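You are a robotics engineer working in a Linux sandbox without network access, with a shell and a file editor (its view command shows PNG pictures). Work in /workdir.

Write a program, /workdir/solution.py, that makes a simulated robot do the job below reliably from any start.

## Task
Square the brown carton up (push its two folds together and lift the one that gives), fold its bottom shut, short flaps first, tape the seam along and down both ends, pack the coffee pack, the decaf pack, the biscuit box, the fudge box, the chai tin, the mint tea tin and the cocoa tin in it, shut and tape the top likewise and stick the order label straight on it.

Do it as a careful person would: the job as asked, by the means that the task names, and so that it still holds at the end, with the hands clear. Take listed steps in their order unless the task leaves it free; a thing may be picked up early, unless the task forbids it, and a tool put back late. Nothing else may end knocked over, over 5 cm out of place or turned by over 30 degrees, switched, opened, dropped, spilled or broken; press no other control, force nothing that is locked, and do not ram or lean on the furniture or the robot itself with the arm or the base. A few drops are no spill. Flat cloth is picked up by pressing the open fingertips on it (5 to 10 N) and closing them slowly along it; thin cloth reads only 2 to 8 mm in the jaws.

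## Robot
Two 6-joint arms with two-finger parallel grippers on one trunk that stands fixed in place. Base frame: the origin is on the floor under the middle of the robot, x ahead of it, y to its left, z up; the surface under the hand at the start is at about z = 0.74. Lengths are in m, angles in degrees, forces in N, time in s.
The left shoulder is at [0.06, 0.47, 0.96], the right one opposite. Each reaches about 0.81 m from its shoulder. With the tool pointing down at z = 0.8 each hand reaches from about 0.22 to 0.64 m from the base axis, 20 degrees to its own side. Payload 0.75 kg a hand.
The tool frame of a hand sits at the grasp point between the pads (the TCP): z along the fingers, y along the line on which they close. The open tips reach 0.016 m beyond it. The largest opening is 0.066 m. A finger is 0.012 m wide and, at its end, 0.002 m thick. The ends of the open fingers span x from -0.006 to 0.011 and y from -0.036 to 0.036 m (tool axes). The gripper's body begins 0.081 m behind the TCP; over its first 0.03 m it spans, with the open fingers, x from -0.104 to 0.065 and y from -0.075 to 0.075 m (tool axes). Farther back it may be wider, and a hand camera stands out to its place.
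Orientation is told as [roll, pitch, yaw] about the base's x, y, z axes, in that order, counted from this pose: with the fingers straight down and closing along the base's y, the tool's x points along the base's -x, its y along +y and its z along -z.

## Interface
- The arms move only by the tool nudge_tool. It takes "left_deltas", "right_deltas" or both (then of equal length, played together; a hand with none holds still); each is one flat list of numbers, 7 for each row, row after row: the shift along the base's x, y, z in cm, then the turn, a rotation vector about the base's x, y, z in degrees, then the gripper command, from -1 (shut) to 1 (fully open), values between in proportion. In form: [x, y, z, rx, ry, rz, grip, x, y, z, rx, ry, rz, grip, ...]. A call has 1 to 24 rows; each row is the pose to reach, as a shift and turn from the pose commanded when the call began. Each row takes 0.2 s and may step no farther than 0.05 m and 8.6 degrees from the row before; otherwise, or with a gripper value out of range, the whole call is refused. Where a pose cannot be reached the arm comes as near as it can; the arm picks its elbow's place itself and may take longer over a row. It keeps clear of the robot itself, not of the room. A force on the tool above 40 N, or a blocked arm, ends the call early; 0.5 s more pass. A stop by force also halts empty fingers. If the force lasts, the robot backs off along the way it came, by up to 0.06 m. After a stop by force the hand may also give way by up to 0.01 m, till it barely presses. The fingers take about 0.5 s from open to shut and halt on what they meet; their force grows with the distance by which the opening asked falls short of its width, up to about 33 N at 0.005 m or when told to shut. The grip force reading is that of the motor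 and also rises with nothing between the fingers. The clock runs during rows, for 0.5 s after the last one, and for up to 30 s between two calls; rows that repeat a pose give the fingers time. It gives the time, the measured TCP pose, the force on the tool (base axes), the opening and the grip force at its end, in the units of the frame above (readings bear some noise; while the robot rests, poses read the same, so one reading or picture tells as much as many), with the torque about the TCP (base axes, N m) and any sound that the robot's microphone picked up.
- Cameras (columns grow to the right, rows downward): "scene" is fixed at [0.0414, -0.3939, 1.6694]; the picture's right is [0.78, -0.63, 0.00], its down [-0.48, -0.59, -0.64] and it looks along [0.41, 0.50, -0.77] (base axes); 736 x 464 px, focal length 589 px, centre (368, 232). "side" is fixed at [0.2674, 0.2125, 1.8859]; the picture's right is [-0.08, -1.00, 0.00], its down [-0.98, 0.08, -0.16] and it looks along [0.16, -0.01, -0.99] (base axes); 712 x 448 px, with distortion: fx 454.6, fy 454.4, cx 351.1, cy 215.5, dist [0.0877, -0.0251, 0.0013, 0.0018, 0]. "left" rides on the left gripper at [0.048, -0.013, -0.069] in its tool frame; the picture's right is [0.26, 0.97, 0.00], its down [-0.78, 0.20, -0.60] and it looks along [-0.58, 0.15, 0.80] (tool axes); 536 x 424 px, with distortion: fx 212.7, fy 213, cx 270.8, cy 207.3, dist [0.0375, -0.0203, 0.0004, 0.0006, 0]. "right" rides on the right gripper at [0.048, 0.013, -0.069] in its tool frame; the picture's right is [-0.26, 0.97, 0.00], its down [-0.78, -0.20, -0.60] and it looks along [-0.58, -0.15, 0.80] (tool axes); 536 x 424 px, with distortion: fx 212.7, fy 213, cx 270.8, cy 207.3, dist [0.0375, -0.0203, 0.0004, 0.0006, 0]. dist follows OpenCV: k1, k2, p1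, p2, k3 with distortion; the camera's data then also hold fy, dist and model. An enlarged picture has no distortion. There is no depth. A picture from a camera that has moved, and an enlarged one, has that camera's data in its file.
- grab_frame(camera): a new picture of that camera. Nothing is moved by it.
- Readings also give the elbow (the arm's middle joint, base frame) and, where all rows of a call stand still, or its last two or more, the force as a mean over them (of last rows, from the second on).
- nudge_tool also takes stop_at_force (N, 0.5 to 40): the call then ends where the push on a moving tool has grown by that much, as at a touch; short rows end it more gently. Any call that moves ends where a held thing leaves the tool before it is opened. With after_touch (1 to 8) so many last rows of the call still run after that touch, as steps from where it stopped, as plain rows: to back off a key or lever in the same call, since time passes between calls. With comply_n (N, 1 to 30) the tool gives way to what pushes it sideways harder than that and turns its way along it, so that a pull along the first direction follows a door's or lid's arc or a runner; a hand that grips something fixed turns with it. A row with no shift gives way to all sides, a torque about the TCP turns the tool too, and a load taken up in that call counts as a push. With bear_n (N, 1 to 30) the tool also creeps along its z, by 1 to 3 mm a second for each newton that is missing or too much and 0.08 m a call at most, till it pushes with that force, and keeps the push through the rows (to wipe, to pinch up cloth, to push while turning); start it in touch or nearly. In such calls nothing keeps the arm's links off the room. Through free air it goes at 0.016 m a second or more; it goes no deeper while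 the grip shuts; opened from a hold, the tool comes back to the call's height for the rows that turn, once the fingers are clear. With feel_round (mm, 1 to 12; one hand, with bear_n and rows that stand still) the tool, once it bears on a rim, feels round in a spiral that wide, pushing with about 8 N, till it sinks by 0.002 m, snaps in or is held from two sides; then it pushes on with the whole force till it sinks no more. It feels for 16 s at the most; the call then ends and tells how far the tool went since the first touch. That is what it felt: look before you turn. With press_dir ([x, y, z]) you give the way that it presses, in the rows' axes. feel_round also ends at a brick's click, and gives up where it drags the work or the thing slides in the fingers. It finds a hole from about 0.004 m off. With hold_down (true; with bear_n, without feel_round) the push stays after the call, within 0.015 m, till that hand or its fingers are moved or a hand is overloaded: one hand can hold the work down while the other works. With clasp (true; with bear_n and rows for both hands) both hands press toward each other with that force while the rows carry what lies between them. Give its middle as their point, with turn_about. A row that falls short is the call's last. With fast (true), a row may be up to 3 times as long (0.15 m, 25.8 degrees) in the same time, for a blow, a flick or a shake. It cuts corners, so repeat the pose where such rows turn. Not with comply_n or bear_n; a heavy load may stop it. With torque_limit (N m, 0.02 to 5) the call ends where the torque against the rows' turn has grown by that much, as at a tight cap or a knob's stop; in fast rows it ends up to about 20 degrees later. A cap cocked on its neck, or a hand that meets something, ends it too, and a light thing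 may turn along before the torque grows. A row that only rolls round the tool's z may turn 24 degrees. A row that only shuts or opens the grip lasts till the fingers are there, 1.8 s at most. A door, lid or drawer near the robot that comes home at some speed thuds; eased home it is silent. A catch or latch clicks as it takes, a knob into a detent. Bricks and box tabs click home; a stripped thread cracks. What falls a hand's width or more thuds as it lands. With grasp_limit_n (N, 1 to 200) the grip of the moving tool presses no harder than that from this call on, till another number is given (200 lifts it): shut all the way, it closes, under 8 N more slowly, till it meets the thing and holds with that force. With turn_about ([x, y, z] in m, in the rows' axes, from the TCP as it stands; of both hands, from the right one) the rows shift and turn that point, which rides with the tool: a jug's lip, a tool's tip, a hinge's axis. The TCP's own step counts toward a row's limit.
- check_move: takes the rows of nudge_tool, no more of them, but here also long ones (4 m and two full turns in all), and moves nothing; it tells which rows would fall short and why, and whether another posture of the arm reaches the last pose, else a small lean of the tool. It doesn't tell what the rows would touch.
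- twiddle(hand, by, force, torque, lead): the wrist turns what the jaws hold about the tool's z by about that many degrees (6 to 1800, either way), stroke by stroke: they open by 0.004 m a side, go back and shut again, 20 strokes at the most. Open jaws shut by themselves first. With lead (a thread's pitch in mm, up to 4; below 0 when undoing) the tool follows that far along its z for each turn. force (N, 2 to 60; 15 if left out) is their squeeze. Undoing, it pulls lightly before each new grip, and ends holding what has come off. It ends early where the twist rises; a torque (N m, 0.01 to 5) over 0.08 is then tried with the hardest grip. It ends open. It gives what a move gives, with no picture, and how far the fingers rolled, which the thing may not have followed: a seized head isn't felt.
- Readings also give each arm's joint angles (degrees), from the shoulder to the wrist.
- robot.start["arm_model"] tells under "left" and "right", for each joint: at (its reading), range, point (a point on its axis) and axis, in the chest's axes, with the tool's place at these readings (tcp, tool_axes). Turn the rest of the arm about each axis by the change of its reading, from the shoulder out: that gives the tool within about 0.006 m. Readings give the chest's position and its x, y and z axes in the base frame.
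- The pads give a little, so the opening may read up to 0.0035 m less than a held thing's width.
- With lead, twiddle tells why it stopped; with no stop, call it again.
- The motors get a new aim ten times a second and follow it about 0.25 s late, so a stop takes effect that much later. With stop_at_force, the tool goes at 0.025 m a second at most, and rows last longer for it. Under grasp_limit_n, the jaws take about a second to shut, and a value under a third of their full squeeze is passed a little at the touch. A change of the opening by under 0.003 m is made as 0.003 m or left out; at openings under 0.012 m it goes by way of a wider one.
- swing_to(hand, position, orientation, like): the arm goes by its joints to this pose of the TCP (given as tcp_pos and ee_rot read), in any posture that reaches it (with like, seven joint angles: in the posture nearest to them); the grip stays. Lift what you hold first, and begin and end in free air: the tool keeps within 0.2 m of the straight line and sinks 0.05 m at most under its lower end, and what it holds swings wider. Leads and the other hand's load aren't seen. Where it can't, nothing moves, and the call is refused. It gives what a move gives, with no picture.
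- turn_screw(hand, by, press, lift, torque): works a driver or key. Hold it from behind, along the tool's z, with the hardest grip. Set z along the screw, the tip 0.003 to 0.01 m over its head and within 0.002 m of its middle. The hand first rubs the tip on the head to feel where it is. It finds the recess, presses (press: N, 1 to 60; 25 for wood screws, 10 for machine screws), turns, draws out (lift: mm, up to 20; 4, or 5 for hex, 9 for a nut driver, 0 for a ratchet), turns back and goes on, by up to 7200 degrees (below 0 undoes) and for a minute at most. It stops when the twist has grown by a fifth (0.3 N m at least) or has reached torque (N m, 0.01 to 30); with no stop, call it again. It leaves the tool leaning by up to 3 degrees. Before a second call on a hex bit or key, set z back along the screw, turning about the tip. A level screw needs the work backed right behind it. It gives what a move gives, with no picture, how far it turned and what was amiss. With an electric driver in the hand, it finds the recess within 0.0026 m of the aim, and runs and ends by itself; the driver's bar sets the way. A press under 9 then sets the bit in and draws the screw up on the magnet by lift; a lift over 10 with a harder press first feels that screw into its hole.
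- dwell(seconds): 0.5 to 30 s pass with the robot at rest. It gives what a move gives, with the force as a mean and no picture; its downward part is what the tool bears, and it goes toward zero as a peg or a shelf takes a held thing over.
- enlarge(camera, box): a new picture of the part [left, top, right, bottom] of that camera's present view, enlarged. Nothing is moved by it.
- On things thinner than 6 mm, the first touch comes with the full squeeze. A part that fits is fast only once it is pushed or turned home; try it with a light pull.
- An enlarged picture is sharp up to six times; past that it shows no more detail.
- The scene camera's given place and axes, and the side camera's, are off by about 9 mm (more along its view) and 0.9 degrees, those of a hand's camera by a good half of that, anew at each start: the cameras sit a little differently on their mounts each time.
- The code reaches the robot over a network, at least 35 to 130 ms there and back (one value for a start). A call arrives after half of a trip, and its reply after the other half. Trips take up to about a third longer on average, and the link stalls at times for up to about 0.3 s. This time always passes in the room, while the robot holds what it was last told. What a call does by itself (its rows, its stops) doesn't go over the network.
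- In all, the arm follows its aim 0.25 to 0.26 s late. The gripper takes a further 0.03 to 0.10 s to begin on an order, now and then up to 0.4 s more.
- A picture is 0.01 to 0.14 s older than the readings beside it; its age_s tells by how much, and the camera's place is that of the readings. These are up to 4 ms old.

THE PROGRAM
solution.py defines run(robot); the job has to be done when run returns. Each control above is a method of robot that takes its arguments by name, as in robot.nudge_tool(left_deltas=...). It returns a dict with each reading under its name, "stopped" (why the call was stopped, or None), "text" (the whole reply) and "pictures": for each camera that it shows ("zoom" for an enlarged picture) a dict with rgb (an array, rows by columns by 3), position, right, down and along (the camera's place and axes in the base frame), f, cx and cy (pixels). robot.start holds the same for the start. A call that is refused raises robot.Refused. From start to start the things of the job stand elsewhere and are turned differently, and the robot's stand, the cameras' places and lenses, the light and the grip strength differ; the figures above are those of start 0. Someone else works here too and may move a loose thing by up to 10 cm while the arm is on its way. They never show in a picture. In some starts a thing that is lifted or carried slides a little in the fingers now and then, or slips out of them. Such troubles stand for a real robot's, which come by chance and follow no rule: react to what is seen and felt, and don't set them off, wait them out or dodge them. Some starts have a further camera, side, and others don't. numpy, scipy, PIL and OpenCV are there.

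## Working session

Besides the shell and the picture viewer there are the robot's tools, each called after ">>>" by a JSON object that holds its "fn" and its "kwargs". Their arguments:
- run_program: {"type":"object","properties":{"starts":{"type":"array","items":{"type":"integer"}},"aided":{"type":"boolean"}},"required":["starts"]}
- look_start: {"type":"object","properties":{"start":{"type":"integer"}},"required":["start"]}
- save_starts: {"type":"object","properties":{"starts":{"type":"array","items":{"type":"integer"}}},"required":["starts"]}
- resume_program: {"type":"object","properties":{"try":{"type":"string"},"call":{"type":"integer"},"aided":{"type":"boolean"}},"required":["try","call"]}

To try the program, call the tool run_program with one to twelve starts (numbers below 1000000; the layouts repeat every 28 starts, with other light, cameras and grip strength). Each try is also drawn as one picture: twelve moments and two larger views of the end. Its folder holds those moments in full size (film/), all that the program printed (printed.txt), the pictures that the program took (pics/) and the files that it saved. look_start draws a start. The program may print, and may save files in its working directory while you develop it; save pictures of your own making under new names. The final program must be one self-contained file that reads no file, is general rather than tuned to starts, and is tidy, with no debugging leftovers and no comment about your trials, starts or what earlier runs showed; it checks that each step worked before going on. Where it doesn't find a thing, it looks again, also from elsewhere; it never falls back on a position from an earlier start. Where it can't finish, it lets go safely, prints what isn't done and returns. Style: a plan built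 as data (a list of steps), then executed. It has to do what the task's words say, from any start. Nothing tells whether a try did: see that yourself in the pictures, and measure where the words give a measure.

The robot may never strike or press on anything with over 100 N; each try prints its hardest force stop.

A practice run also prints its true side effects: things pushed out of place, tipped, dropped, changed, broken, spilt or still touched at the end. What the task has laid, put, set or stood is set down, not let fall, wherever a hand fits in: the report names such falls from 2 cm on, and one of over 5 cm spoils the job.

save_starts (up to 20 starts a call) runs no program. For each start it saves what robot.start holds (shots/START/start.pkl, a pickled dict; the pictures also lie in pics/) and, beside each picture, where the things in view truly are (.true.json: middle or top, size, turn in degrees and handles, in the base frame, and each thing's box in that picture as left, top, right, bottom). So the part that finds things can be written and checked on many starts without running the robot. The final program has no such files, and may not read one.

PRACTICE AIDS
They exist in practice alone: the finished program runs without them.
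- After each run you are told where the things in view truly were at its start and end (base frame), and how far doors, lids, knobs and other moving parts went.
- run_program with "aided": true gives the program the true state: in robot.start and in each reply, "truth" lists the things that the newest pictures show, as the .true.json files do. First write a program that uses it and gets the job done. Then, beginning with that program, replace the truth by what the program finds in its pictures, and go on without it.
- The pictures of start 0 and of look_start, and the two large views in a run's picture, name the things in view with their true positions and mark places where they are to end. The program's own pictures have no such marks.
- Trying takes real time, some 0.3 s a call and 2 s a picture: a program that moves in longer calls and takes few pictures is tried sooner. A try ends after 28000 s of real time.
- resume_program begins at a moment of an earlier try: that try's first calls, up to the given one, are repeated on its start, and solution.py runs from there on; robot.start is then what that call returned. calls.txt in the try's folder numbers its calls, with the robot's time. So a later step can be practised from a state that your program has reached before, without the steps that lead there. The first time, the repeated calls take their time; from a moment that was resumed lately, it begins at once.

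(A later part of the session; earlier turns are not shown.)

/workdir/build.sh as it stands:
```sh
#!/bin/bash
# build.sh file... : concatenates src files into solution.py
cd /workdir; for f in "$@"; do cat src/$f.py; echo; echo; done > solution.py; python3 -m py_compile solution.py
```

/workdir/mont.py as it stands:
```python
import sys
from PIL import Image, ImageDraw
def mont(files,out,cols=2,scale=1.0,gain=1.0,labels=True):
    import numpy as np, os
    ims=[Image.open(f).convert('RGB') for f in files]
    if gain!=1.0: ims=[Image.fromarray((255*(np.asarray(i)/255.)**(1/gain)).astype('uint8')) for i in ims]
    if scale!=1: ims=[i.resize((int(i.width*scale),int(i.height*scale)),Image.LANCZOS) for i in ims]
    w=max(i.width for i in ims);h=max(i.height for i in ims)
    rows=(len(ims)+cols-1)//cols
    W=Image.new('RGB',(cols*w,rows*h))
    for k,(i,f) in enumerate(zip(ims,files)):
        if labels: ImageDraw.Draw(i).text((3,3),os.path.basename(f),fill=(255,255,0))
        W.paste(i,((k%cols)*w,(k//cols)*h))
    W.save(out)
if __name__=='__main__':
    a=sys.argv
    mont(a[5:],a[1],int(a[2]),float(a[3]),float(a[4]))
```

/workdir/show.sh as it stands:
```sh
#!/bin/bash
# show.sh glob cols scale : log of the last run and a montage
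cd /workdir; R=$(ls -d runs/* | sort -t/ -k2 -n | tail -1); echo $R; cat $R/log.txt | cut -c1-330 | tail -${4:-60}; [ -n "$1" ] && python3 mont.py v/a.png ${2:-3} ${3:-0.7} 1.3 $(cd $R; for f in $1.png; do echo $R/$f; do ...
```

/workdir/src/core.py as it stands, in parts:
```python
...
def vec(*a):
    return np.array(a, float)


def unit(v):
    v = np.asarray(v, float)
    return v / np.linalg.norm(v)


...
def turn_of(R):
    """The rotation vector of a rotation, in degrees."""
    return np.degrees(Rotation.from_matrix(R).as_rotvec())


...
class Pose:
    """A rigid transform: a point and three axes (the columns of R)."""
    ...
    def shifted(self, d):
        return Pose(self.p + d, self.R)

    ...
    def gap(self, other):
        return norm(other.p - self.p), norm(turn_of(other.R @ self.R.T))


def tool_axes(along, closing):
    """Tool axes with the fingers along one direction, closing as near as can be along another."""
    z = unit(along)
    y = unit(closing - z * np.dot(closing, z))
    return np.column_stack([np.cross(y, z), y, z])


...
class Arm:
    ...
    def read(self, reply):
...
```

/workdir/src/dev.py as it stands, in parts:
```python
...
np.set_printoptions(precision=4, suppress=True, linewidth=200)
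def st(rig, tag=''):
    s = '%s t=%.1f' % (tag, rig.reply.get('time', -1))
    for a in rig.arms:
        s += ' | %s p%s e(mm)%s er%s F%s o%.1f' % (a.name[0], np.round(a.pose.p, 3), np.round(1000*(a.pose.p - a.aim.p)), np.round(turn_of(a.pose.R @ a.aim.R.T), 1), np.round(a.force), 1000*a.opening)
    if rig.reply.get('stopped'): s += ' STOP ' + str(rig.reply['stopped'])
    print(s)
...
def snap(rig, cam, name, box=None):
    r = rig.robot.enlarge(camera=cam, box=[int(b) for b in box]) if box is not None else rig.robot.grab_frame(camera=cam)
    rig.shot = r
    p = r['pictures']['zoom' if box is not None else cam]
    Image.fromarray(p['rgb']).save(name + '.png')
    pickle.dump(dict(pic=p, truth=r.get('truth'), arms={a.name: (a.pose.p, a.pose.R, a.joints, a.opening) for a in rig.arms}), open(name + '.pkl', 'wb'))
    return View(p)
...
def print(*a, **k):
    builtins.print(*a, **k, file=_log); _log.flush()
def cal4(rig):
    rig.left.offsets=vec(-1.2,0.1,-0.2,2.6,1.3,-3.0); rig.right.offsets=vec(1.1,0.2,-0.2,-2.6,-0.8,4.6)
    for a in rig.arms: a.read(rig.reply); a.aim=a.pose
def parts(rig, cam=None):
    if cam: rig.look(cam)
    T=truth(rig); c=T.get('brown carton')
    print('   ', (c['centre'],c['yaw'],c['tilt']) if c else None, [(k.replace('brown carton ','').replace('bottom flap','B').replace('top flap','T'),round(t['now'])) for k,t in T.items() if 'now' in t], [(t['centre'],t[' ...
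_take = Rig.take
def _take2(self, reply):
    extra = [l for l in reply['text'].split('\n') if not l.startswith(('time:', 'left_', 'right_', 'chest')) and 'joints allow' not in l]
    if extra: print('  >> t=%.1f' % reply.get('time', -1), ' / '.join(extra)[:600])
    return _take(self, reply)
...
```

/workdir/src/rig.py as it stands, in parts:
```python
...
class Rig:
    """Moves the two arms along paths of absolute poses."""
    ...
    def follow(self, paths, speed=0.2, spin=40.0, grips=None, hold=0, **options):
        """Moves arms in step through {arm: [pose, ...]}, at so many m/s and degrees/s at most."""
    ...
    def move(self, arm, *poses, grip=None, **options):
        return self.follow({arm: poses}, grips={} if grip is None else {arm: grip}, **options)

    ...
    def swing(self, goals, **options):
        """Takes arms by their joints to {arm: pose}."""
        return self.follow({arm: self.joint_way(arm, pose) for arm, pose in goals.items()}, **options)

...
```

```bash
cd /workdir; ./show.sh 'a?'
```

```text
runs/008_start4
[[ 0.      1.      0.    ]
 [ 0.5736  0.     -0.8192]
 [-0.8192  0.     -0.5736]]
 t=6.9 | l p[0.399 0.08  0.861] e(mm)[-1.  0.  3.] er[-0.4  0.5 -1.1] F[1. 1. 2.] o66.0 | r p[ 0.398 -0.406  0.903] e(mm)[-2.  1.  1.] er[ 1.2  1.1 -0.4] F[ 6. -2. -2.] o0.0
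[  34.4   30.   105.9   80.5   43.5 -119.2] [-16.3  14.5 119.1  53.9  74.5 -46.6]
  >> t=8.5 stops so far: 1, the hardest at 40 N / stopped in row 4 (right hand): the force on the tool passed its limit at 40 N (the readings are from after the stop); the commanded pose is now the measured one
 t=8.5 | l p[0.395 0.068 0.781] e(mm)[0. 0. 0.] er[0. 0. 0.] F[ 4. -3. -5.] o66.0 | r p[ 0.4   -0.405  0.805] e(mm)[0. 0. 0.] er[0. 0. 0.] F[-0. -0.  5.] o0.0 STOP stopped in row 4 (right hand): the force on the tool passed its limit at 40 N (the readings are from after the stop); the commanded pose is now the measured one
  >> t=9.9 stops so far: 2, the hardest at 44 N / stopped in row 4 (right hand): the force on the tool passed its limit at 44 N (the readings are from after the stop); the commanded pose is now the measured one
 t=9.9 | l p[0.396 0.066 0.779] e(mm)[0. 0. 0.] er[0. 0. 0.] F[ 0. -1. -2.] o66.0 | r p[ 0.41  -0.407  0.804] e(mm)[0. 0. 0.] er[0. 0. 0.] F[ 4. -0.  0.] o0.0 STOP stopped in row 4 (right hand): the force on the tool passed its limit at 44 N (the readings are from after the stop); the commanded pose is now the measured one
  >> t=11.7 stops so far: 3, the hardest at 44 N / stopped in row 5 (right hand): the force on the tool passed its limit at 44 N (the readings are from after the stop); the commanded pose is now the measured one
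 t=11.7 | l p[0.396 0.066 0.779] e(mm)[0. 0. 0.] er[0. 0. 0.] F[-1.  1.  0.] o66.0 | r p[ 0.418 -0.404  0.802] e(mm)[0. 0. 0.] er[0. 0. 0.] F[1. 1. 1.] o0.0 STOP stopped in row 5 (right hand): the force on the tool passed its limit at 44 N (the readings are from after the stop); the commanded pose is now the measured one
    ([0.4, -0.085, 0.742], -90.0, 0) [('left wall', 2), ('right wall', 2), ('left B', 0), ('right T', 0), ('left T', 0)] [([0.433, -0.525, 0.769], 10.0, 0)]
  >> t=13.4 stops so far: 4, the hardest at 54 N / stopped in row 3 (right hand): the force on the tool passed its limit at 54 N (the readings are from after the stop); the commanded pose is now the measured one
 t=13.4 | l p[0.396 0.066 0.779] e(mm)[0. 0. 0.] er[0. 0. 0.] F[-2.  1.  0.] o66.0 | r p[ 0.42  -0.399  0.801] e(mm)[0. 0. 0.] er[0. 0. 0.] F[-0.  1.  0.] o0.0 STOP stopped in row 3 (right hand): the force on the tool passed its limit at 54 N (the readings are from after the stop); the commanded pose is now the measured one
    ([0.4, -0.085, 0.742], -90.0, 0) [('left wall', 2), ('right wall', 2), ('right T', 0), ('left B', 0), ('left T', 0)] [([0.436, -0.524, 0.769], 10.0, 0)]
  >> t=15.0 stops so far: 4, the hardest at 54 N
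 t=15.0 | l p[0.396 0.066 0.779] e(mm)[ 0. -0.  0.] er[0. 0. 0.] F[-2.  1.  0.] o66.0 | r p[ 0.401 -0.363  0.817] e(mm)[ 1. -0. -3.] er[-0.   0.4 -0.3] F[ 6. -1. -5.] o0.0
    ([0.4, -0.085, 0.742], -90.0, 0) [('right wall', 2), ('left wall', 2), ('back wall', 178), ('right B', 0), ('right T', 0), ('left B', 0)] []
  >> t=16.7 stops so far: 4, the hardest at 54 N
 t=16.7 | l p[0.396 0.066 0.779] e(mm)[ 0. -0.  0.] er[-0.  0. -0.] F[-1.  1.  1.] o66.0 | r p[ 0.4   -0.333  0.859] e(mm)[ 0. -3. -6.] er[ 0.1  0.5 -0.3] F[ 4.  0. -4.] o0.0
    ([0.4, -0.085, 0.742], -90.0, 0) [('left wall', 2), ('right wall', 2), ('back wall', 178), ('left B', 0), ('right B', 0), ('left T', 0)] []
  >> t=18.8 stops so far: 4, the hardest at 54 N
 t=18.8 | l p[0.396 0.066 0.779] e(mm)[ 0. -0.  0.] er[ 0.  -0.  -0.1] F[-1.  1. -0.] o66.0 | r p[ 0.397 -0.274  0.895] e(mm)[-3. -2. -7.] er[-0.3  1.1 -0.2] F[ 0. -1. -5.] o0.0
    ([0.4, -0.085, 0.742], -90.0, 0) [('left wall', 2), ('back wall', 178), ('left B', 0), ('left T', 0), ('right wall', 2), ('back B', 0)] []
  >> t=20.6 stops so far: 4, the hardest at 54 N
 t=20.6 | l p[0.396 0.066 0.779] e(mm)[ 0. -0.  0.] er[ 0.  -0.  -0.1] F[-1.  1.  1.] o66.0 | r p[ 0.398 -0.22   0.908] e(mm)[-2. -3. -5.] er[-0.3  0.2  0.1] F[-4. -2. -0.] o0.0
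    ([0.4, -0.085, 0.742], -90.0, 0) [('left wall', 2), ('left B', 0), ('left T', 0), ('back wall', 178), ('right wall', 2), ('front B', 0)] []
  >> t=22.4 stops so far: 4, the hardest at 54 N
 t=22.4 | l p[0.396 0.066 0.779] e(mm)[ 0. -0.  0.] er[ 0.  -0.  -0.1] F[-1.  0.  1.] o66.0 | r p[ 0.404 -0.27   0.901] e(mm)[ 4.  2. -1.] er[-0.1  0.1 -0.4] F[ 4.  1. -0.] o0.0
    ([0.4, -0.085, 0.742], -90.0, 0) [('left wall', 2), ('left B', 0), ('back wall', 178), ('left T', 0), ('right wall', 2), ('back T', 0)] []
  >> t=24.5 stops so far: 4, the hardest at 54 N
 t=24.5 | l p[0.396 0.066 0.779] e(mm)[ 0. -0.  0.] er[ 0.  -0.  -0.1] F[-1. -0.  0.] o66.0 | r p[ 0.404 -0.34   0.859] e(mm)[4. 0. 4.] er[ 0.1 -0.6 -0.4] F[2. 1. 2.] o0.0
    ([0.4, -0.085, 0.742], -90.0, 0) [('left wall', 2), ('right wall', 2), ('back wall', 178), ('left B', 0), ('left T', 0), ('right T', 0)] []
```

View /workdir/v/a.png

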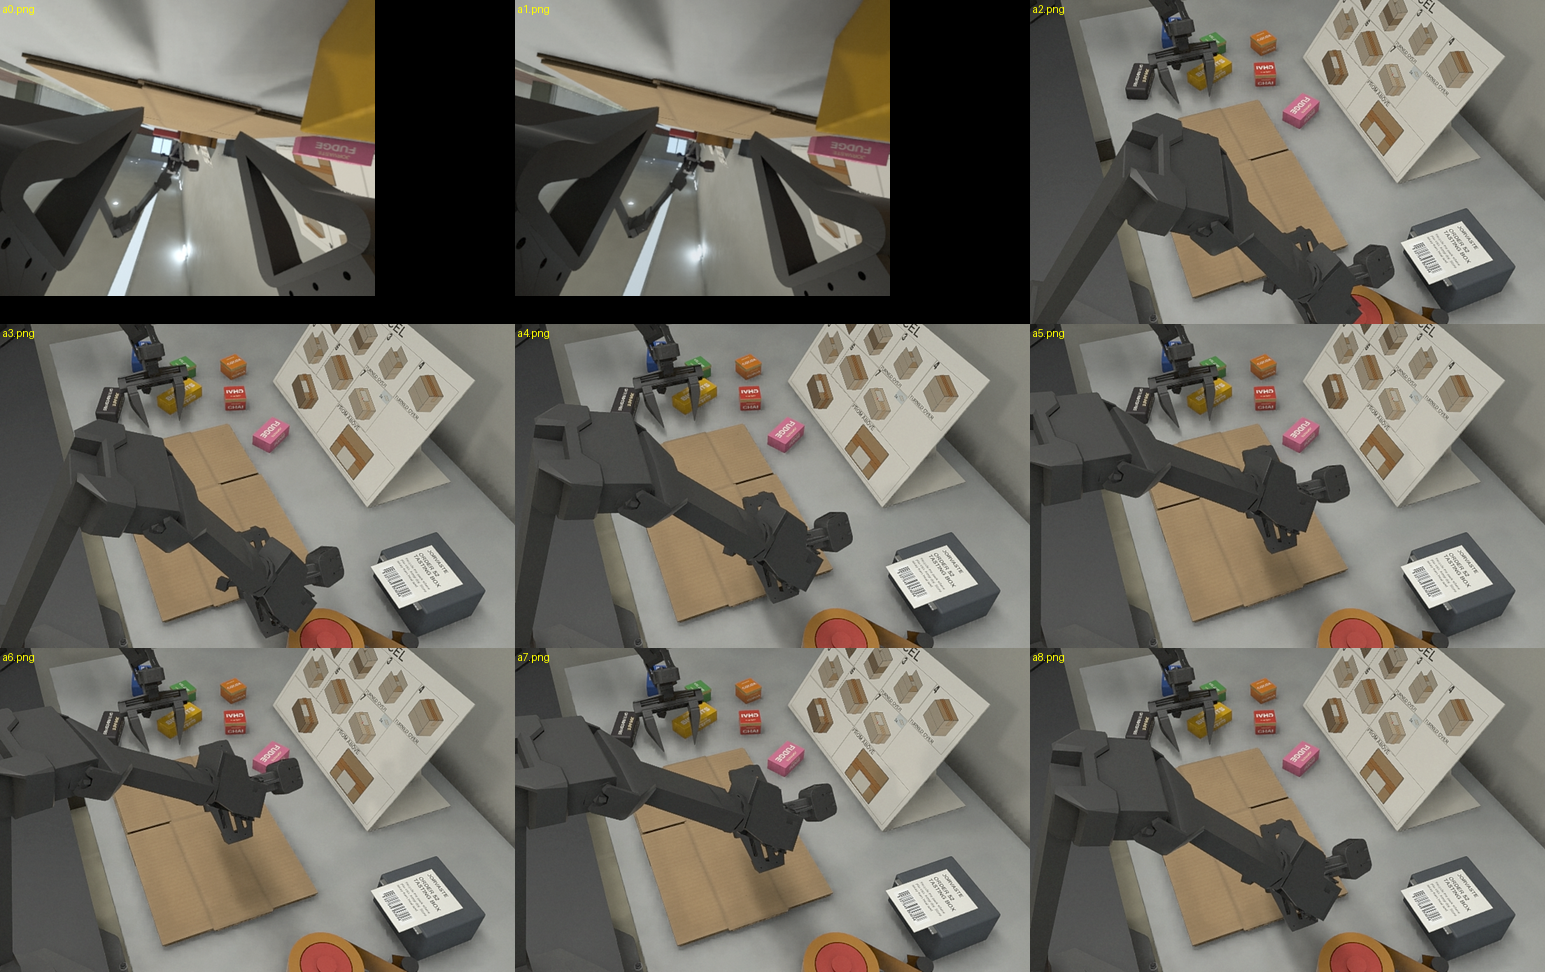

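```bash
cd /workdir; python3 - <<'EOF'
s=open('/workdir/src/dev.py').read()
s=s.replace("and 'joints allow' not in l]","and 'joints allow' not in l and 'stops so far' not in l]").replace("[:600])","[:200])")
s=s.replace("""s += ' | %s p%s e(mm)%s er%s F%s o%.1f' % (a.name[0], np.round(a.pose.p, 3), np.round(1000*(a.pose.p - a.aim.p)), np.round(turn_of(a.pose.R @ a.aim.R.T), 1), np.round(a.force), 1000*a.opening)
    if rig.reply.get('stopped'): s += ' STOP ' + str(rig.reply['stopped'])""","""if a.name[0] in who: s += ' | %s p%s e%s r%.1f F%s o%.1f' % (a.name[0], ints(1000*a.pose.p), ints(1000*(a.pose.p - a.aim.p)), a.pose.gap(a.aim)[1], ints(a.force), 1000*a.opening)""")
s=s.replace("def st(rig, tag=''):","def ints(v): return '(' + ','.join(str(int(round(x))) for x in v) + ')'\ndef st(rig, tag='', who='lr'):")
s=s.replace("""    print('   ', (c['centre'],c['yaw'],c['tilt']) if c else None, [(k.replace('brown carton ','').replace('bottom flap','B').replace('top flap','T'),round(t['now'])) for k,t in T.items() if 'now' in t], [(t['centre'],t['yaw'],t['tilt']) for k,t in T.items() if 'gun' in k])""",
"""    f=lambda t:'%s y%d t%d'%(ints(1000*np.array(t['centre'])),t['yaw'],t['tilt'])
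    print('    box', f(c) if c else None, ' '.join(sorted('%s=%d'%(k.replace('brown carton ','').replace(' bottom flap','B').replace(' top flap','T').replace(' wall','W'),round(t['now'])) for k,t in T.items() if 'now' in t)), *['gun '+f(t) for k,t in T.items() if 'gun' in k])""")
open('/workdir/src/dev.py','w').write(s)
EOF
cat > src/exp.py <<'EOF'
def run(robot):
    rig = Rig(robot); L, R = rig.arms; cal4(rig)
    cx, yl, yr, yh = 0.39, 0.035, -0.375, -0.205
    zl=unit(vec(0,-math.sin(math.radians(50)),-math.cos(math.radians(50))))
    RL=tool_axes(zl,X)
    PL=Pose(vec(cx,yl+0.012,0.748)-0.016*zl,RL)
    def PR(th,r=0.16,dz=0.0):
        tilt=15+min(th,45)
        z=vec(0,math.sin(math.radians(tilt)),-math.cos(math.radians(tilt)))
        return Pose(vec(cx,yh-r*math.cos(math.radians(th)),0.742+dz+r*math.sin(math.radians(th)))-0.016*z,tool_axes(z,Y))
    rig.swing({L:PL.shifted(vec(0,0.02,0.1)),R:PR(0,0.185,dz=0.15)},grips={R:-1})
    rig.follow({L:[PL.shifted(0.01*Z)],R:[PR(0,0.185,dz=0.01)]}); st(rig)
    rig.follow({L:[PL.shifted(-0.006*Z)],R:[PR(0,0.185,dz=-0.006)]},speed=0.05); st(rig)
    B=[200,130,620,464]
    rig.move(R,PR(0,0.16,dz=-0.003),speed=0.05); st(rig); snap(rig,'scene','a0',B); parts(rig)
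    for i,th in enumerate((10,25,45,70,90,110,90,40)):
        rig.move(R,PR(th,0.15),speed=0.08); st(rig); snap(rig,'scene',f'a{i+1}',B); parts(rig)
EOF
./build.sh core rig dev exp
```

```text
(no output)
```

>>> {"fn": "run_program", "kwargs": {"starts": [4], "aided": true}}

```text
start 4: the program ran to its end; ended at 25 s after 22 calls; force stops 0; side effects: tp carton left bottom is still touched; tp carton right is still touched; tp biscuits is still touched; picture: runs/009_start4/film.png
truly, at the start (base frame, m): brown carton middle [0.4, -0.085, 0.742], turned -90.0 degrees; coffee pack middle [0.304, 0.172, 0.757], turned -114.0 degrees; brown carton inside top [0.355, -0.085, 0.828], turned -90.0 degrees; decaf pack middle [0.42, 0.333, 0.757], turned 74.0 degrees; biscuit box middle [0.461, 0.151, 0.755], turned 24.0 degrees; fudge box middle [0.603, -0.041, 0.754], turned -148.0 degrees; chai tin middle [0.575, 0.096, 0.758], turned 164.0 degrees; mint tea tin middle [0.5, 0.245, 0.758], turned 106.0 degrees; cocoa tin middle [0.618, 0.211, 0.758], turned 14.0 degrees; order label middle [0.645, -0.47, 0.815], turned -90.0 degrees; brown carton left bottom flap middle [0.31, -0.05, 0.749], turned to 0.0 degrees (shut 90.0, open 0.0); brown carton front bottom flap middle [0.306, -0.085, 0.742], turned to 0.0 degrees (shut 90.0, open 0.0); brown carton left wall middle [0.4, -0.05, 0.749], turned to 2.0 degrees (shut 90.0, open 0.0); brown carton back bottom flap middle [0.306, -0.255, 0.752], turned to 0.0 degrees (shut 90.0, open 0.0); brown carton back wall middle [0.4, -0.255, 0.752], turned to 178.0 degrees (shut 90.0, open 0.0); brown carton left top flap middle [0.49, -0.05, 0.749], turned to 0.0 degrees (shut 90.0, open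 0.0)
truly, at the end (base frame, m): brown carton middle [0.43, -0.046, 0.773], turned -93.0 degrees; coffee pack middle [0.304, 0.172, 0.757], turned -114.0 degrees; brown carton inside top [0.386, -0.021, 0.856], turned -93.0 degrees; decaf pack middle [0.42, 0.333, 0.757], turned 74.0 degrees; biscuit box middle [0.486, 0.177, 0.755], turned 28.0 degrees; fudge box middle [0.603, -0.041, 0.754], turned -148.0 degrees; chai tin middle [0.577, 0.101, 0.758], turned 164.0 degrees; mint tea tin middle [0.5, 0.245, 0.758], turned 106.0 degrees; cocoa tin middle [0.618, 0.211, 0.758], turned 14.0 degrees; order label middle [0.645, -0.47, 0.815], turned -90.0 degrees; brown carton left wall middle [0.432, -0.01, 0.77], turned to 2.0 degrees (shut 90.0, open 0.0); brown carton right wall middle [0.421, -0.243, 0.828], turned to 2.0 degrees (shut 90.0, open 0.0); brown carton right bottom flap middle [0.332, -0.239, 0.828], turned to 0.3 degrees (shut 90.0, open 0.0); brown carton left bottom flap middle [0.342, -0.006, 0.77], turned to 0.3 degrees (shut 90.0, open 0.0); brown carton back wall middle [0.423, -0.207, 0.826], turned to 178.0 degrees (shut 90.0, open 0.0); brown carton back bottom flap middle [0.329, -0.203, 0.825], turned to -0.0 degrees (shut 90.0, open 0.0)
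truly, parts that move: brown carton left bottom flap turns from 90 (shut) to 0 (open) degrees: 0 at the start, 0 to 0.3 on the way, 0.3 at the end; brown carton front bottom flap turns from 90 (shut) to 0 (open) degrees: 0 at the start, 0 to 0 on the way, 0 at the end; brown carton left wall turns from 90 (shut) to 0 (open) degrees: 2 at the start, 2 to 2 on the way, 2 at the end; brown carton back bottom flap turns from 90 (shut) to 0 (open) degrees: 0 at the start, 0 to 0 on the way, -0 at the end; brown carton back wall turns from 90 (shut) to 0 (open) degrees: 178 at the start, 178 to 178 on the way, 178 at the end; brown carton left top flap turns from 90 (shut) to 0 (open) degrees: 0 at the start, 0 to 0 on the way, 0 at the end; brown carton right wall turns from 90 (shut) to 0 (open) degrees: 2 at the start, 2 to 2 on the way, 2 at the end; brown carton right bottom flap turns from 90 (shut) to 0 (open) degrees: -0 at the start, -0 to 0.3 on the way, 0.3 at the end
```

```bash
cd /workdir; ./show.sh 'a?' 3 0.6
```

```text
runs/009_start4
 t=7.9 | l p(386,63,767) e(-4,4,-1) r1.5 F(-3,4,2) o66.0 | r p(388,-392,775) e(-2,2,7) r1.0 F(2,0,2) o0.0
 t=9.0 | l p(387,60,756) e(-3,1,4) r1.1 F(-4,4,7) o65.9 | r p(386,-394,758) e(-4,0,6) r0.8 F(-2,0,3) o0.0
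 t=10.2 | l p(387,60,756) e(-3,0,4) r1.1 F(-3,3,7) o65.9 | r p(382,-373,757) e(-8,-3,3) r1.0 F(0,-1,0) o0.0
    box (402,-76,742) y-91 t0 backW=178 leftB=0 leftW=2 rightB=0 rightT=0 rightW=2
 t=11.6 | l p(389,61,756) e(-1,2,4) r0.9 F(-5,5,8) o65.7 | r p(386,-368,780) e(-4,-8,-3) r1.4 F(2,-4,-6) o0.0
    box (405,-71,748) y-91 t3 backW=178 leftB=0 leftW=2 rightB=0 rightT=0 rightW=2
 t=13.1 | l p(393,64,756) e(3,5,4) r0.6 F(-4,6,9) o65.7 | r p(388,-362,817) e(-2,-11,0) r1.9 F(5,-8,-4) o0.0
    box (408,-67,760) y-91 t9 backW=178 leftB=0 leftT=0 leftW=2 rightB=0 rightW=2
 t=14.7 | l p(401,70,756) e(11,11,4) r1.2 F(-1,8,9) o65.9 | r p(390,-337,860) e(0,-12,4) r2.2 F(-3,-4,3) o0.0
    box (416,-56,778) y-91 t18 backB=0 backW=178 leftB=0 leftW=2 rightB=0 rightW=2
 t=16.7 | l p(399,68,756) e(9,8,4) r1.1 F(-1,5,7) o66.0 | r p(384,-273,888) e(-6,-3,-3) r2.1 F(0,-2,-5) o0.0
    box (414,-52,797) y-91 t28 backB=0 backW=178 leftB=0 leftW=2 rightB=0 rightW=2
 t=18.5 | l p(403,71,756) e(13,12,4) r1.6 F(-1,9,10) o65.8 | r p(398,-240,898) e(8,-21,-2) r3.3 F(-4,-14,3) o0.0
    box (420,-44,804) y-90 t31 backB=0 backW=178 leftB=0 leftW=2 rightB=0 rightW=2
  >> t=20.5 stopped in row 4 (right hand): the arm was blocked (hand on something outside); the commanded pose is now the measured one
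 t=20.5 | l p(418,85,757) e(0,0,0) r0.0 F(-2,2,3) o65.8 | r p(432,-226,904) e(0,0,0) r0.0 F(3,0,0) o0.0
    box (439,-29,805) y-88 t32 backB=0 backW=178 leftW=2 rightB=0 rightT=0 rightW=2
 t=22.1 | l p(418,85,757) e(0,0,0) r0.0 F(-2,2,2) o66.0 | r p(398,-227,899) e(8,-8,-1) r2.0 F(6,-3,-3) o0.0
    box (432,-32,804) y-92 t31 backB=0 backW=178 leftB=0 leftW=2 rightB=0 rightW=2
 t=24.6 | l p(417,84,757) e(-1,-1,0) r0.1 F(-1,2,2) o66.0 | r p(390,-332,851) e(0,1,3) r0.3 F(-3,1,1) o0.0
    box (430,-46,773) y-93 t15 backB=0 backW=178 leftB=0 leftW=2 rightB=0 rightW=2
```

View /workdir/v/a.png

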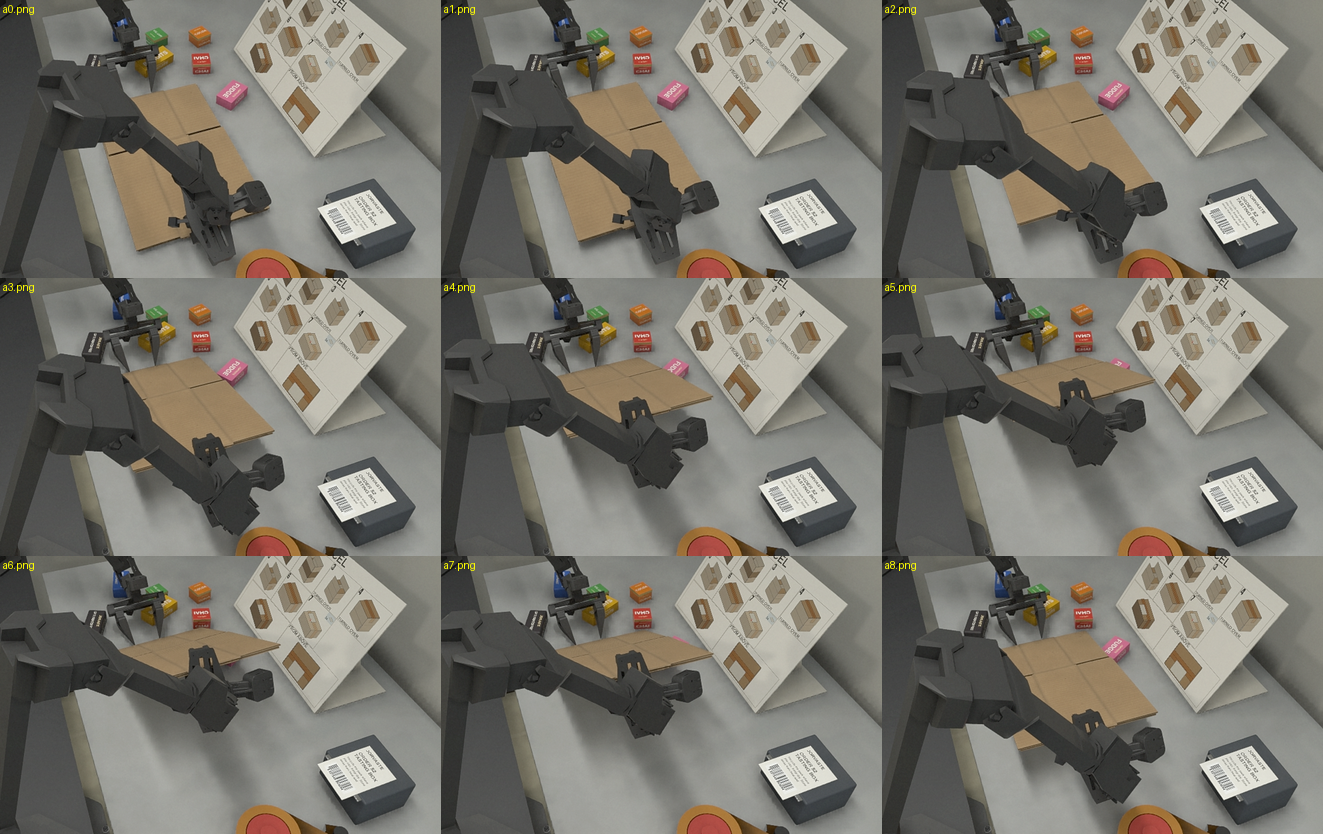

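```bash
cd /workdir; cat > src/exp.py <<'EOF'
def run(robot):
    rig = Rig(robot); L, R = rig.arms; cal4(rig)
    cx, yl, yr, yh = 0.4, 0.035, -0.375, -0.205
    def P(y,z,tilt,closing):
        d=vec(0,math.sin(math.radians(tilt)),-math.cos(math.radians(tilt)))
        return Pose(vec(cx,y,z)-0.016*d,tool_axes(d,closing))
    PL=P(yl+0.012,0.741,-15,Y); PR=P(yr-0.012,0.741,15,Y)
    rig.swing({L:PL.shifted(0.1*Z),R:PR.shifted(0.12*Z)},grips={R:-1,L:-1})
    rig.follow({L:[PL.shifted(0.01*Z)],R:[PR.shifted(0.01*Z)]}); st(rig)
    rig.follow({L:[PL.shifted(-0.005*Z)],R:[PR.shifted(-0.005*Z)]},speed=0.05); st(rig)
    rig.follow({L:[L.aim.shifted(-0.012*Y)],R:[R.aim.shifted(0.012*Y)]},speed=0.05); st(rig)
    B=[200,130,620,464]
    for i,f in enumerate((8,14,20,25,30,30)):
        rig.follow({L:[L.aim],R:[R.aim]},hold=11,bear_n=f,clasp=True); st(rig); snap(rig,'scene',f'a{i}',B); parts(rig)
EOF
./build.sh core rig dev exp
```

```text
(no output)
```

>>> {"fn": "run_program", "kwargs": {"starts": [4], "aided": true}}

```text
start 4: the program ran to its end; ended at 25 s after 16 calls; force stops 1, the hardest at 40 N; side effects: tp carton back is still touched; tp carton left is still touched; picture: runs/010_start4/film.png
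truly, at the start (base frame, m): brown carton middle [0.4, -0.085, 0.742], turned -90.0 degrees; coffee pack middle [0.304, 0.172, 0.757], turned -114.0 degrees; brown carton inside top [0.355, -0.085, 0.828], turned -90.0 degrees; decaf pack middle [0.42, 0.333, 0.757], turned 74.0 degrees; biscuit box middle [0.461, 0.151, 0.755], turned 24.0 degrees; fudge box middle [0.603, -0.041, 0.754], turned -148.0 degrees; chai tin middle [0.575, 0.096, 0.758], turned 164.0 degrees; mint tea tin middle [0.5, 0.245, 0.758], turned 106.0 degrees; cocoa tin middle [0.618, 0.211, 0.758], turned 14.0 degrees; order label middle [0.645, -0.47, 0.815], turned -90.0 degrees; brown carton left bottom flap middle [0.31, -0.05, 0.749], turned to 0.0 degrees (shut 90.0, open 0.0); brown carton front bottom flap middle [0.306, -0.085, 0.742], turned to 0.0 degrees (shut 90.0, open 0.0); brown carton left wall middle [0.4, -0.05, 0.749], turned to 2.0 degrees (shut 90.0, open 0.0); brown carton back bottom flap middle [0.306, -0.255, 0.752], turned to 0.0 degrees (shut 90.0, open 0.0); brown carton back wall middle [0.4, -0.255, 0.752], turned to 178.0 degrees (shut 90.0, open 0.0); brown carton left top flap middle [0.49, -0.05, 0.749], turned to 0.0 degrees (shut 90.0, open 0.0)
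truly, at the end (base frame, m): brown carton middle [0.493, -0.08, 0.742], turned -102.0 degrees; coffee pack middle [0.304, 0.172, 0.757], turned -114.0 degrees; brown carton inside top [0.449, -0.071, 0.829], turned -102.0 degrees; decaf pack middle [0.42, 0.333, 0.757], turned 74.0 degrees; biscuit box middle [0.461, 0.151, 0.755], turned 24.0 degrees; fudge box middle [0.665, -0.055, 0.754], turned -108.0 degrees; chai tin middle [0.575, 0.096, 0.758], turned 164.0 degrees; mint tea tin middle [0.5, 0.245, 0.758], turned 106.0 degrees; cocoa tin middle [0.618, 0.211, 0.758], turned 14.0 degrees; order label middle [0.645, -0.47, 0.815], turned -90.0 degrees; brown carton right wall middle [0.449, -0.28, 0.744], turned to 2.0 degrees (shut 90.0, open 0.0); brown carton left wall middle [0.5, -0.046, 0.749], turned to 2.0 degrees (shut 90.0, open 0.0); brown carton right bottom flap middle [0.361, -0.261, 0.744], turned to -0.0 degrees (shut 90.0, open 0.0); brown carton back wall middle [0.456, -0.246, 0.751], turned to 178.0 degrees (shut 90.0, open 0.0); brown carton left bottom flap middle [0.412, -0.026, 0.749], turned to 0.0 degrees (shut 90.0, open 0.0); brown carton left top flap middle [0.588, -0.065, 0.749], turned to -0.0 degrees (shut 90.0, open 0.0)
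truly, parts that move: brown carton left bottom flap turns from 90 (shut) to 0 (open) degrees: 0 at the start, 0 to 0 on the way, 0 at the end; brown carton front bottom flap turns from 90 (shut) to 0 (open) degrees: 0 at the start, 0 to 0 on the way, 0 at the end; brown carton left wall turns from 90 (shut) to 0 (open) degrees: 2 at the start, 2 to 2 on the way, 2 at the end; brown carton back bottom flap turns from 90 (shut) to 0 (open) degrees: 0 at the start, 0 to 0 on the way, 0 at the end; brown carton back wall turns from 90 (shut) to 0 (open) degrees: 178 at the start, 178 to 178 on the way, 178 at the end; brown carton left top flap turns from 90 (shut) to 0 (open) degrees: 0 at the start, 0 to 0 on the way, -0 at the end; brown carton right wall turns from 90 (shut) to 0 (open) degrees: 2 at the start, 2 to 2 on the way, 2 at the end; brown carton right bottom flap turns from 90 (shut) to 0 (open) degrees: -0 at the start, -0 to -0 on the way, -0 at the end
```

```bash
cd /workdir; ./show.sh 'a?' 3 0.6
```

```text
runs/010_start4
 t=4.7 | l p(398,54,770) e(-2,3,4) r0.5 F(1,0,2) o0.0 | r p(399,-390,775) e(-1,1,9) r1.0 F(2,0,2) o0.0
 t=5.7 | l p(396,56,752) e(-4,5,1) r0.4 F(-7,8,6) o0.0 | r p(398,-390,759) e(-2,1,8) r1.0 F(0,0,3) o0.0
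 t=6.8 | l p(401,48,752) e(1,8,1) r0.6 F(-6,10,8) o0.0 | r p(397,-381,757) e(-3,-2,6) r1.0 F(-1,-1,3) o0.0
 t=9.8 | l p(404,43,752) e(4,4,1) r1.3 F(-10,16,10) o0.0 | r p(397,-379,757) e(-3,0,6) r1.4 F(-5,-6,5) o0.0
    box (401,-83,742) y-90 t0 backW=178 leftB=0 leftT=0 leftW=2 rightB=0 rightW=2
 t=13.2 | l p(408,42,752) e(8,3,1) r2.1 F(-12,22,16) o0.0 | r p(399,-380,757) e(-1,-1,6) r1.8 F(-6,-13,8) o0.0
    box (405,-84,742) y-90 t0 backW=178 leftB=0 leftT=0 leftW=2 rightB=0 rightW=2
 t=16.6 | l p(414,41,752) e(14,2,0) r2.7 F(-14,29,19) o0.0 | r p(400,-381,757) e(0,-2,6) r2.4 F(-8,-19,13) o0.0
    box (409,-85,742) y-91 t0 backW=178 leftB=0 leftT=0 leftW=2 rightB=0 rightW=2
  >> t=18.0 stopped in row 3 (left hand): the force on the tool passed its limit at 40 N (the readings are from after the stop); the commanded pose is now the measured one
 t=18.0 | l p(414,39,753) e(0,0,0) r0.0 F(3,-3,4) o0.0 | r p(402,-384,757) e(0,0,0) r0.0 F(2,-2,-1) o0.0
    box (412,-88,742) y-91 t0 backW=178 leftB=0 leftT=0 leftW=2 rightB=0 rightW=2
  >> t=21.3 stopped in row 12 (right hand): the arm was blocked (hand on something outside); the commanded pose is now the measured one
 t=21.3 | l p(466,42,753) e(0,0,0) r0.0 F(5,-4,3) o0.0 | r p(412,-379,757) e(0,0,0) r0.0 F(3,-1,0) o0.0
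    box (452,-86,742) y-97 t0 backW=178 leftB=0 leftT=0 leftW=2 rightB=0 rightW=2
  >> t=24.5 left hand out of reach, approached as far as the arm can: row 11 (row 11: joint 2 at its end (1 is at the shoulder); short by 0.0 m and 0.0 degrees)
 t=24.5 | l p(517,46,754) e(0,0,0) r0.0 F(0,22,7) o0.0 | r p(426,-368,757) e(0,0,0) r0.0 F(-13,-25,12) o0.0
    box (493,-80,742) y-102 t0 backW=178 leftB=0 leftT=0 leftW=2 rightB=0 rightW=2
```

```bash
cd /workdir; cat > src/exp.py <<'EOF'
def run(robot):
    rig = Rig(robot); L, R = rig.arms; cal4(rig)
    cx, yl, yr, yh = 0.39, 0.035, -0.375, -0.205
    def P(y,z,tilt,closing):
        d=vec(0,math.sin(math.radians(tilt)),-math.cos(math.radians(tilt)))
        return Pose(vec(cx,y,z)-0.016*d,tool_axes(d,closing))
    PL=P(yl+0.012,0.741,-32,Y); PR=P(yr-0.012,0.741,18,Y)
    rig.swing({L:PL.shifted(0.1*Z),R:PR.shifted(0.12*Z)},grips={R:-1,L:-1})
    rig.follow({L:[PL.shifted(0.01*Z)],R:[PR.shifted(0.01*Z)]}); st(rig)
    rig.follow({L:[PL.shifted(-0.007*Z)],R:[PR.shifted(-0.005*Z)]},speed=0.05); st(rig)
    snap(rig,'left','a0'); snap(rig,'right','a1')
    rig.follow({L:[L.aim.shifted(-0.016*Y)],R:[R.aim.shifted(0.016*Y)]},speed=0.05); st(rig)
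    B=[200,130,620,464]
    rig.move(R,R.aim.shifted(0.02*Z),speed=0.05); st(rig); snap(rig,'scene','a2',B); parts(rig)
    for i in range(5):
        rig.follow({L:[L.aim.shifted(vec(-0.003,-0.004,0))],R:[R.aim.shifted(vec(-0.001,0.005,0.003))]},speed=0.05); st(rig); snap(rig,'scene',f'a{i+3}',B); parts(rig)
    snap(rig,'left','a8')
EOF
./build.sh core rig dev exp
```

```text
(no output)
```

>>> {"fn": "run_program", "kwargs": {"starts": [4], "aided": true}}

```text
start 4: the program ran to its end; ended at 15 s after 19 calls; force stops 0; side effects: tp carton is still touched; picture: runs/011_start4/film.png
truly, at the start (base frame, m): brown carton middle [0.4, -0.085, 0.742], turned -90.0 degrees; coffee pack middle [0.304, 0.172, 0.757], turned -114.0 degrees; brown carton inside top [0.355, -0.085, 0.828], turned -90.0 degrees; decaf pack middle [0.42, 0.333, 0.757], turned 74.0 degrees; biscuit box middle [0.461, 0.151, 0.755], turned 24.0 degrees; fudge box middle [0.603, -0.041, 0.754], turned -148.0 degrees; chai tin middle [0.575, 0.096, 0.758], turned 164.0 degrees; mint tea tin middle [0.5, 0.245, 0.758], turned 106.0 degrees; cocoa tin middle [0.618, 0.211, 0.758], turned 14.0 degrees; order label middle [0.645, -0.47, 0.815], turned -90.0 degrees; brown carton left bottom flap middle [0.31, -0.05, 0.749], turned to 0.0 degrees (shut 90.0, open 0.0); brown carton front bottom flap middle [0.306, -0.085, 0.742], turned to 0.0 degrees (shut 90.0, open 0.0); brown carton left wall middle [0.4, -0.05, 0.749], turned to 2.0 degrees (shut 90.0, open 0.0); brown carton back bottom flap middle [0.306, -0.255, 0.752], turned to 0.0 degrees (shut 90.0, open 0.0); brown carton back wall middle [0.4, -0.255, 0.752], turned to 178.0 degrees (shut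 90.0, open 0.0); brown carton left top flap middle [0.49, -0.05, 0.749], turned to 0.0 degrees (shut 90.0, open 0.0)
truly, at the end (base frame, m): brown carton middle [0.399, -0.092, 0.742], turned -89.0 degrees; coffee pack middle [0.304, 0.172, 0.757], turned -114.0 degrees; brown carton inside top [0.355, -0.092, 0.828], turned -89.0 degrees; decaf pack middle [0.42, 0.333, 0.757], turned 74.0 degrees; biscuit box middle [0.461, 0.151, 0.755], turned 24.0 degrees; fudge box middle [0.603, -0.041, 0.754], turned -148.0 degrees; chai tin middle [0.575, 0.096, 0.758], turned 164.0 degrees; mint tea tin middle [0.5, 0.245, 0.758], turned 106.0 degrees; cocoa tin middle [0.618, 0.211, 0.758], turned 14.0 degrees; order label middle [0.645, -0.47, 0.815], turned -90.0 degrees; brown carton right wall middle [0.401, -0.297, 0.745], turned to 2.0 degrees (shut 90.0, open 0.0); brown carton left wall middle [0.399, -0.057, 0.749], turned to 2.0 degrees (shut 90.0, open 0.0); brown carton right bottom flap middle [0.311, -0.298, 0.745], turned to -0.0 degrees (shut 90.0, open 0.0); brown carton back wall middle [0.401, -0.262, 0.752], turned to 178.0 degrees (shut 90.0, open 0.0); brown carton back bottom flap middle [0.307, -0.263, 0.752], turned to 0.0 degrees (shut 90.0, open 0.0); brown carton left bottom flap middle [0.309, -0.058, 0.749], turned to 0.0 degrees (shut 90.0, open 0.0)
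truly, parts that move: brown carton left bottom flap turns from 90 (shut) to 0 (open) degrees: 0 at the start, 0 to 0 on the way, 0 at the end; brown carton front bottom flap turns from 90 (shut) to 0 (open) degrees: 0 at the start, 0 to 0 on the way, 0 at the end; brown carton left wall turns from 90 (shut) to 0 (open) degrees: 2 at the start, 2 to 2 on the way, 2 at the end; brown carton back bottom flap turns from 90 (shut) to 0 (open) degrees: 0 at the start, 0 to 0 on the way, 0 at the end; brown carton back wall turns from 90 (shut) to 0 (open) degrees: 178 at the start, 178 to 178 on the way, 178 at the end; brown carton left top flap turns from 90 (shut) to 0 (open) degrees: 0 at the start, 0 to 0 on the way, 0 at the end; brown carton right wall turns from 90 (shut) to 0 (open) degrees: 2 at the start, 2 to 2 on the way, 2 at the end; brown carton right bottom flap turns from 90 (shut) to 0 (open) degrees: -0 at the start, -0 to -0 on the way, -0 at the end
```

```bash
cd /workdir; ./show.sh 'a[0178]' 2 1
```

```text
runs/011_start4
 t=4.4 | l p(389,59,769) e(-1,4,4) r0.9 F(1,1,2) o0.0 | r p(387,-391,775) e(-3,0,9) r1.2 F(2,0,3) o0.0
 t=5.5 | l p(387,61,751) e(-3,6,3) r0.5 F(-9,11,12) o0.0 | r p(386,-391,759) e(-4,1,7) r1.1 F(0,0,3) o0.0
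 t=7.1 | l p(394,51,751) e(4,11,3) r1.3 F(-8,14,12) o0.0 | r p(385,-379,758) e(-5,-3,6) r1.2 F(-4,-1,2) o0.0
 t=8.2 | l p(394,49,751) e(4,9,3) r1.2 F(-7,11,11) o0.0 | r p(384,-379,770) e(-6,-3,-2) r1.3 F(1,0,-6) o0.0
    box (400,-82,742) y-90 t0 backW=178 leftB=0 leftT=0 leftW=2 rightB=0 rightW=2
 t=9.4 | l p(395,48,751) e(8,13,3) r1.5 F(-7,13,11) o0.0 | r p(384,-373,774) e(-5,-2,-1) r1.1 F(3,1,-5) o0.0
    box (400,-82,742) y-90 t0 backW=178 leftB=0 leftT=0 leftW=2 rightB=0 rightW=2
 t=10.6 | l p(395,48,751) e(11,16,3) r1.9 F(-6,16,14) o0.0 | r p(383,-368,777) e(-5,-2,0) r1.1 F(5,0,-6) o0.0
    box (400,-82,742) y-90 t0 backW=178 leftB=0 leftT=0 leftW=2 rightB=0 rightW=2
 t=11.8 | l p(395,47,751) e(14,19,3) r2.2 F(-6,17,14) o0.0 | r p(382,-363,779) e(-5,-2,-1) r1.1 F(4,0,-6) o0.0
    box (400,-84,742) y-90 t0 backB=0 backW=178 leftB=0 leftW=2 rightB=0 rightW=2
 t=13.0 | l p(395,43,751) e(17,20,3) r2.6 F(-2,12,9) o0.0 | r p(381,-358,782) e(-5,-2,-2) r1.1 F(3,-1,-4) o0.0
    box (400,-87,742) y-90 t0 backB=0 backW=178 leftB=0 leftW=2 rightB=0 rightW=2
 t=14.2 | l p(394,40,751) e(19,21,3) r2.8 F(-2,10,5) o0.0 | r p(381,-354,785) e(-4,-3,-2) r1.1 F(2,1,-4) o0.0
    box (400,-91,742) y-90 t0 backB=0 backW=178 leftB=0 leftW=2 rightB=0 rightW=2
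```

View /workdir/v/a.png

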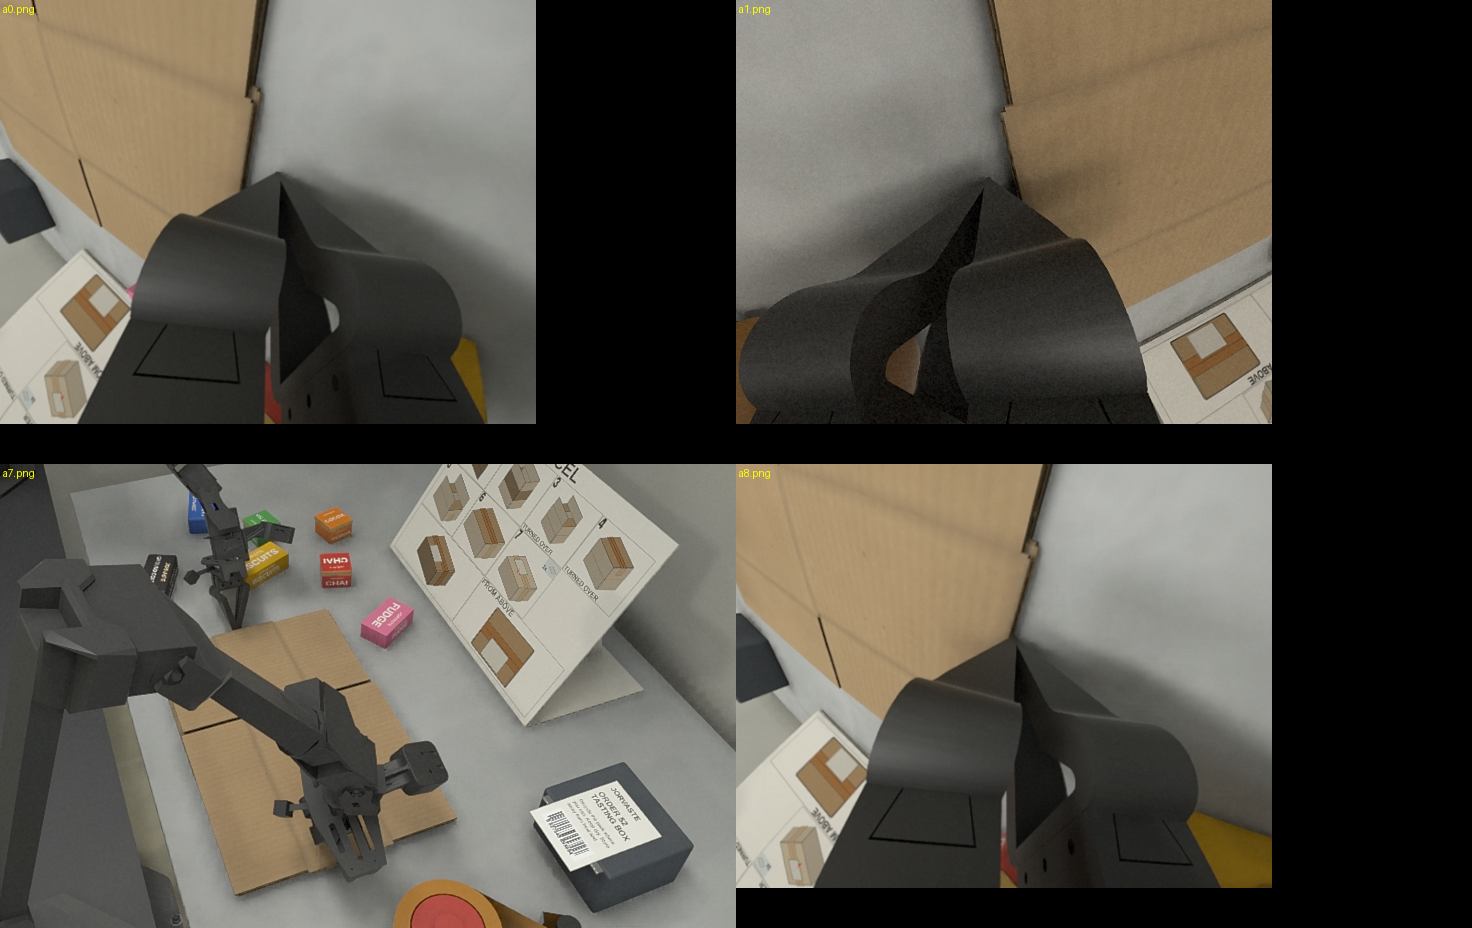

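```bash
cd /workdir; cat > src/exp.py <<'EOF'
def run(robot):
    rig = Rig(robot); L, R = rig.arms; cal4(rig)
    cx, yl, yr, yh = 0.395, 0.035, -0.375, -0.205
    def P(y,z,tilt,closing):
        d=vec(0,math.sin(math.radians(tilt)),-math.cos(math.radians(tilt)))
        return Pose(vec(cx,y,z)-0.016*d,tool_axes(d,closing))
    PL=P(yl+0.006,0.741,-35,Y); PR=P(yr-0.012,0.741,20,Y)
    rig.swing({L:PL.shifted(0.1*Z),R:PR.shifted(0.12*Z)},grips={R:-1,L:-1})
    rig.follow({L:[PL.shifted(0.01*Z)],R:[PR.shifted(0.01*Z)]}); st(rig)
    rig.follow({L:[PL.shifted(-0.007*Z)],R:[PR.shifted(-0.004*Z)]},speed=0.05); st(rig)
    rig.follow({R:[R.aim.shifted(0.034*Y)]},speed=0.05); st(rig); parts(rig,'right')
    B=[200,130,620,464]
    rig.move(R,R.aim.shifted(0.015*Z),speed=0.05); st(rig); snap(rig,'scene','a2',B); parts(rig)
    for i in range(5):
        rig.follow({L:[L.aim.shifted(vec(-0.001,-0.003,0))],R:[R.aim.shifted(vec(-0.001,0.004,0.004))]},speed=0.05); st(rig); snap(rig,'scene',f'a{i+3}',B); parts(rig)
    snap(rig,'left','a8'); snap(rig,'right','a9')
EOF
./build.sh core rig dev exp
```

```text
(no output)
```

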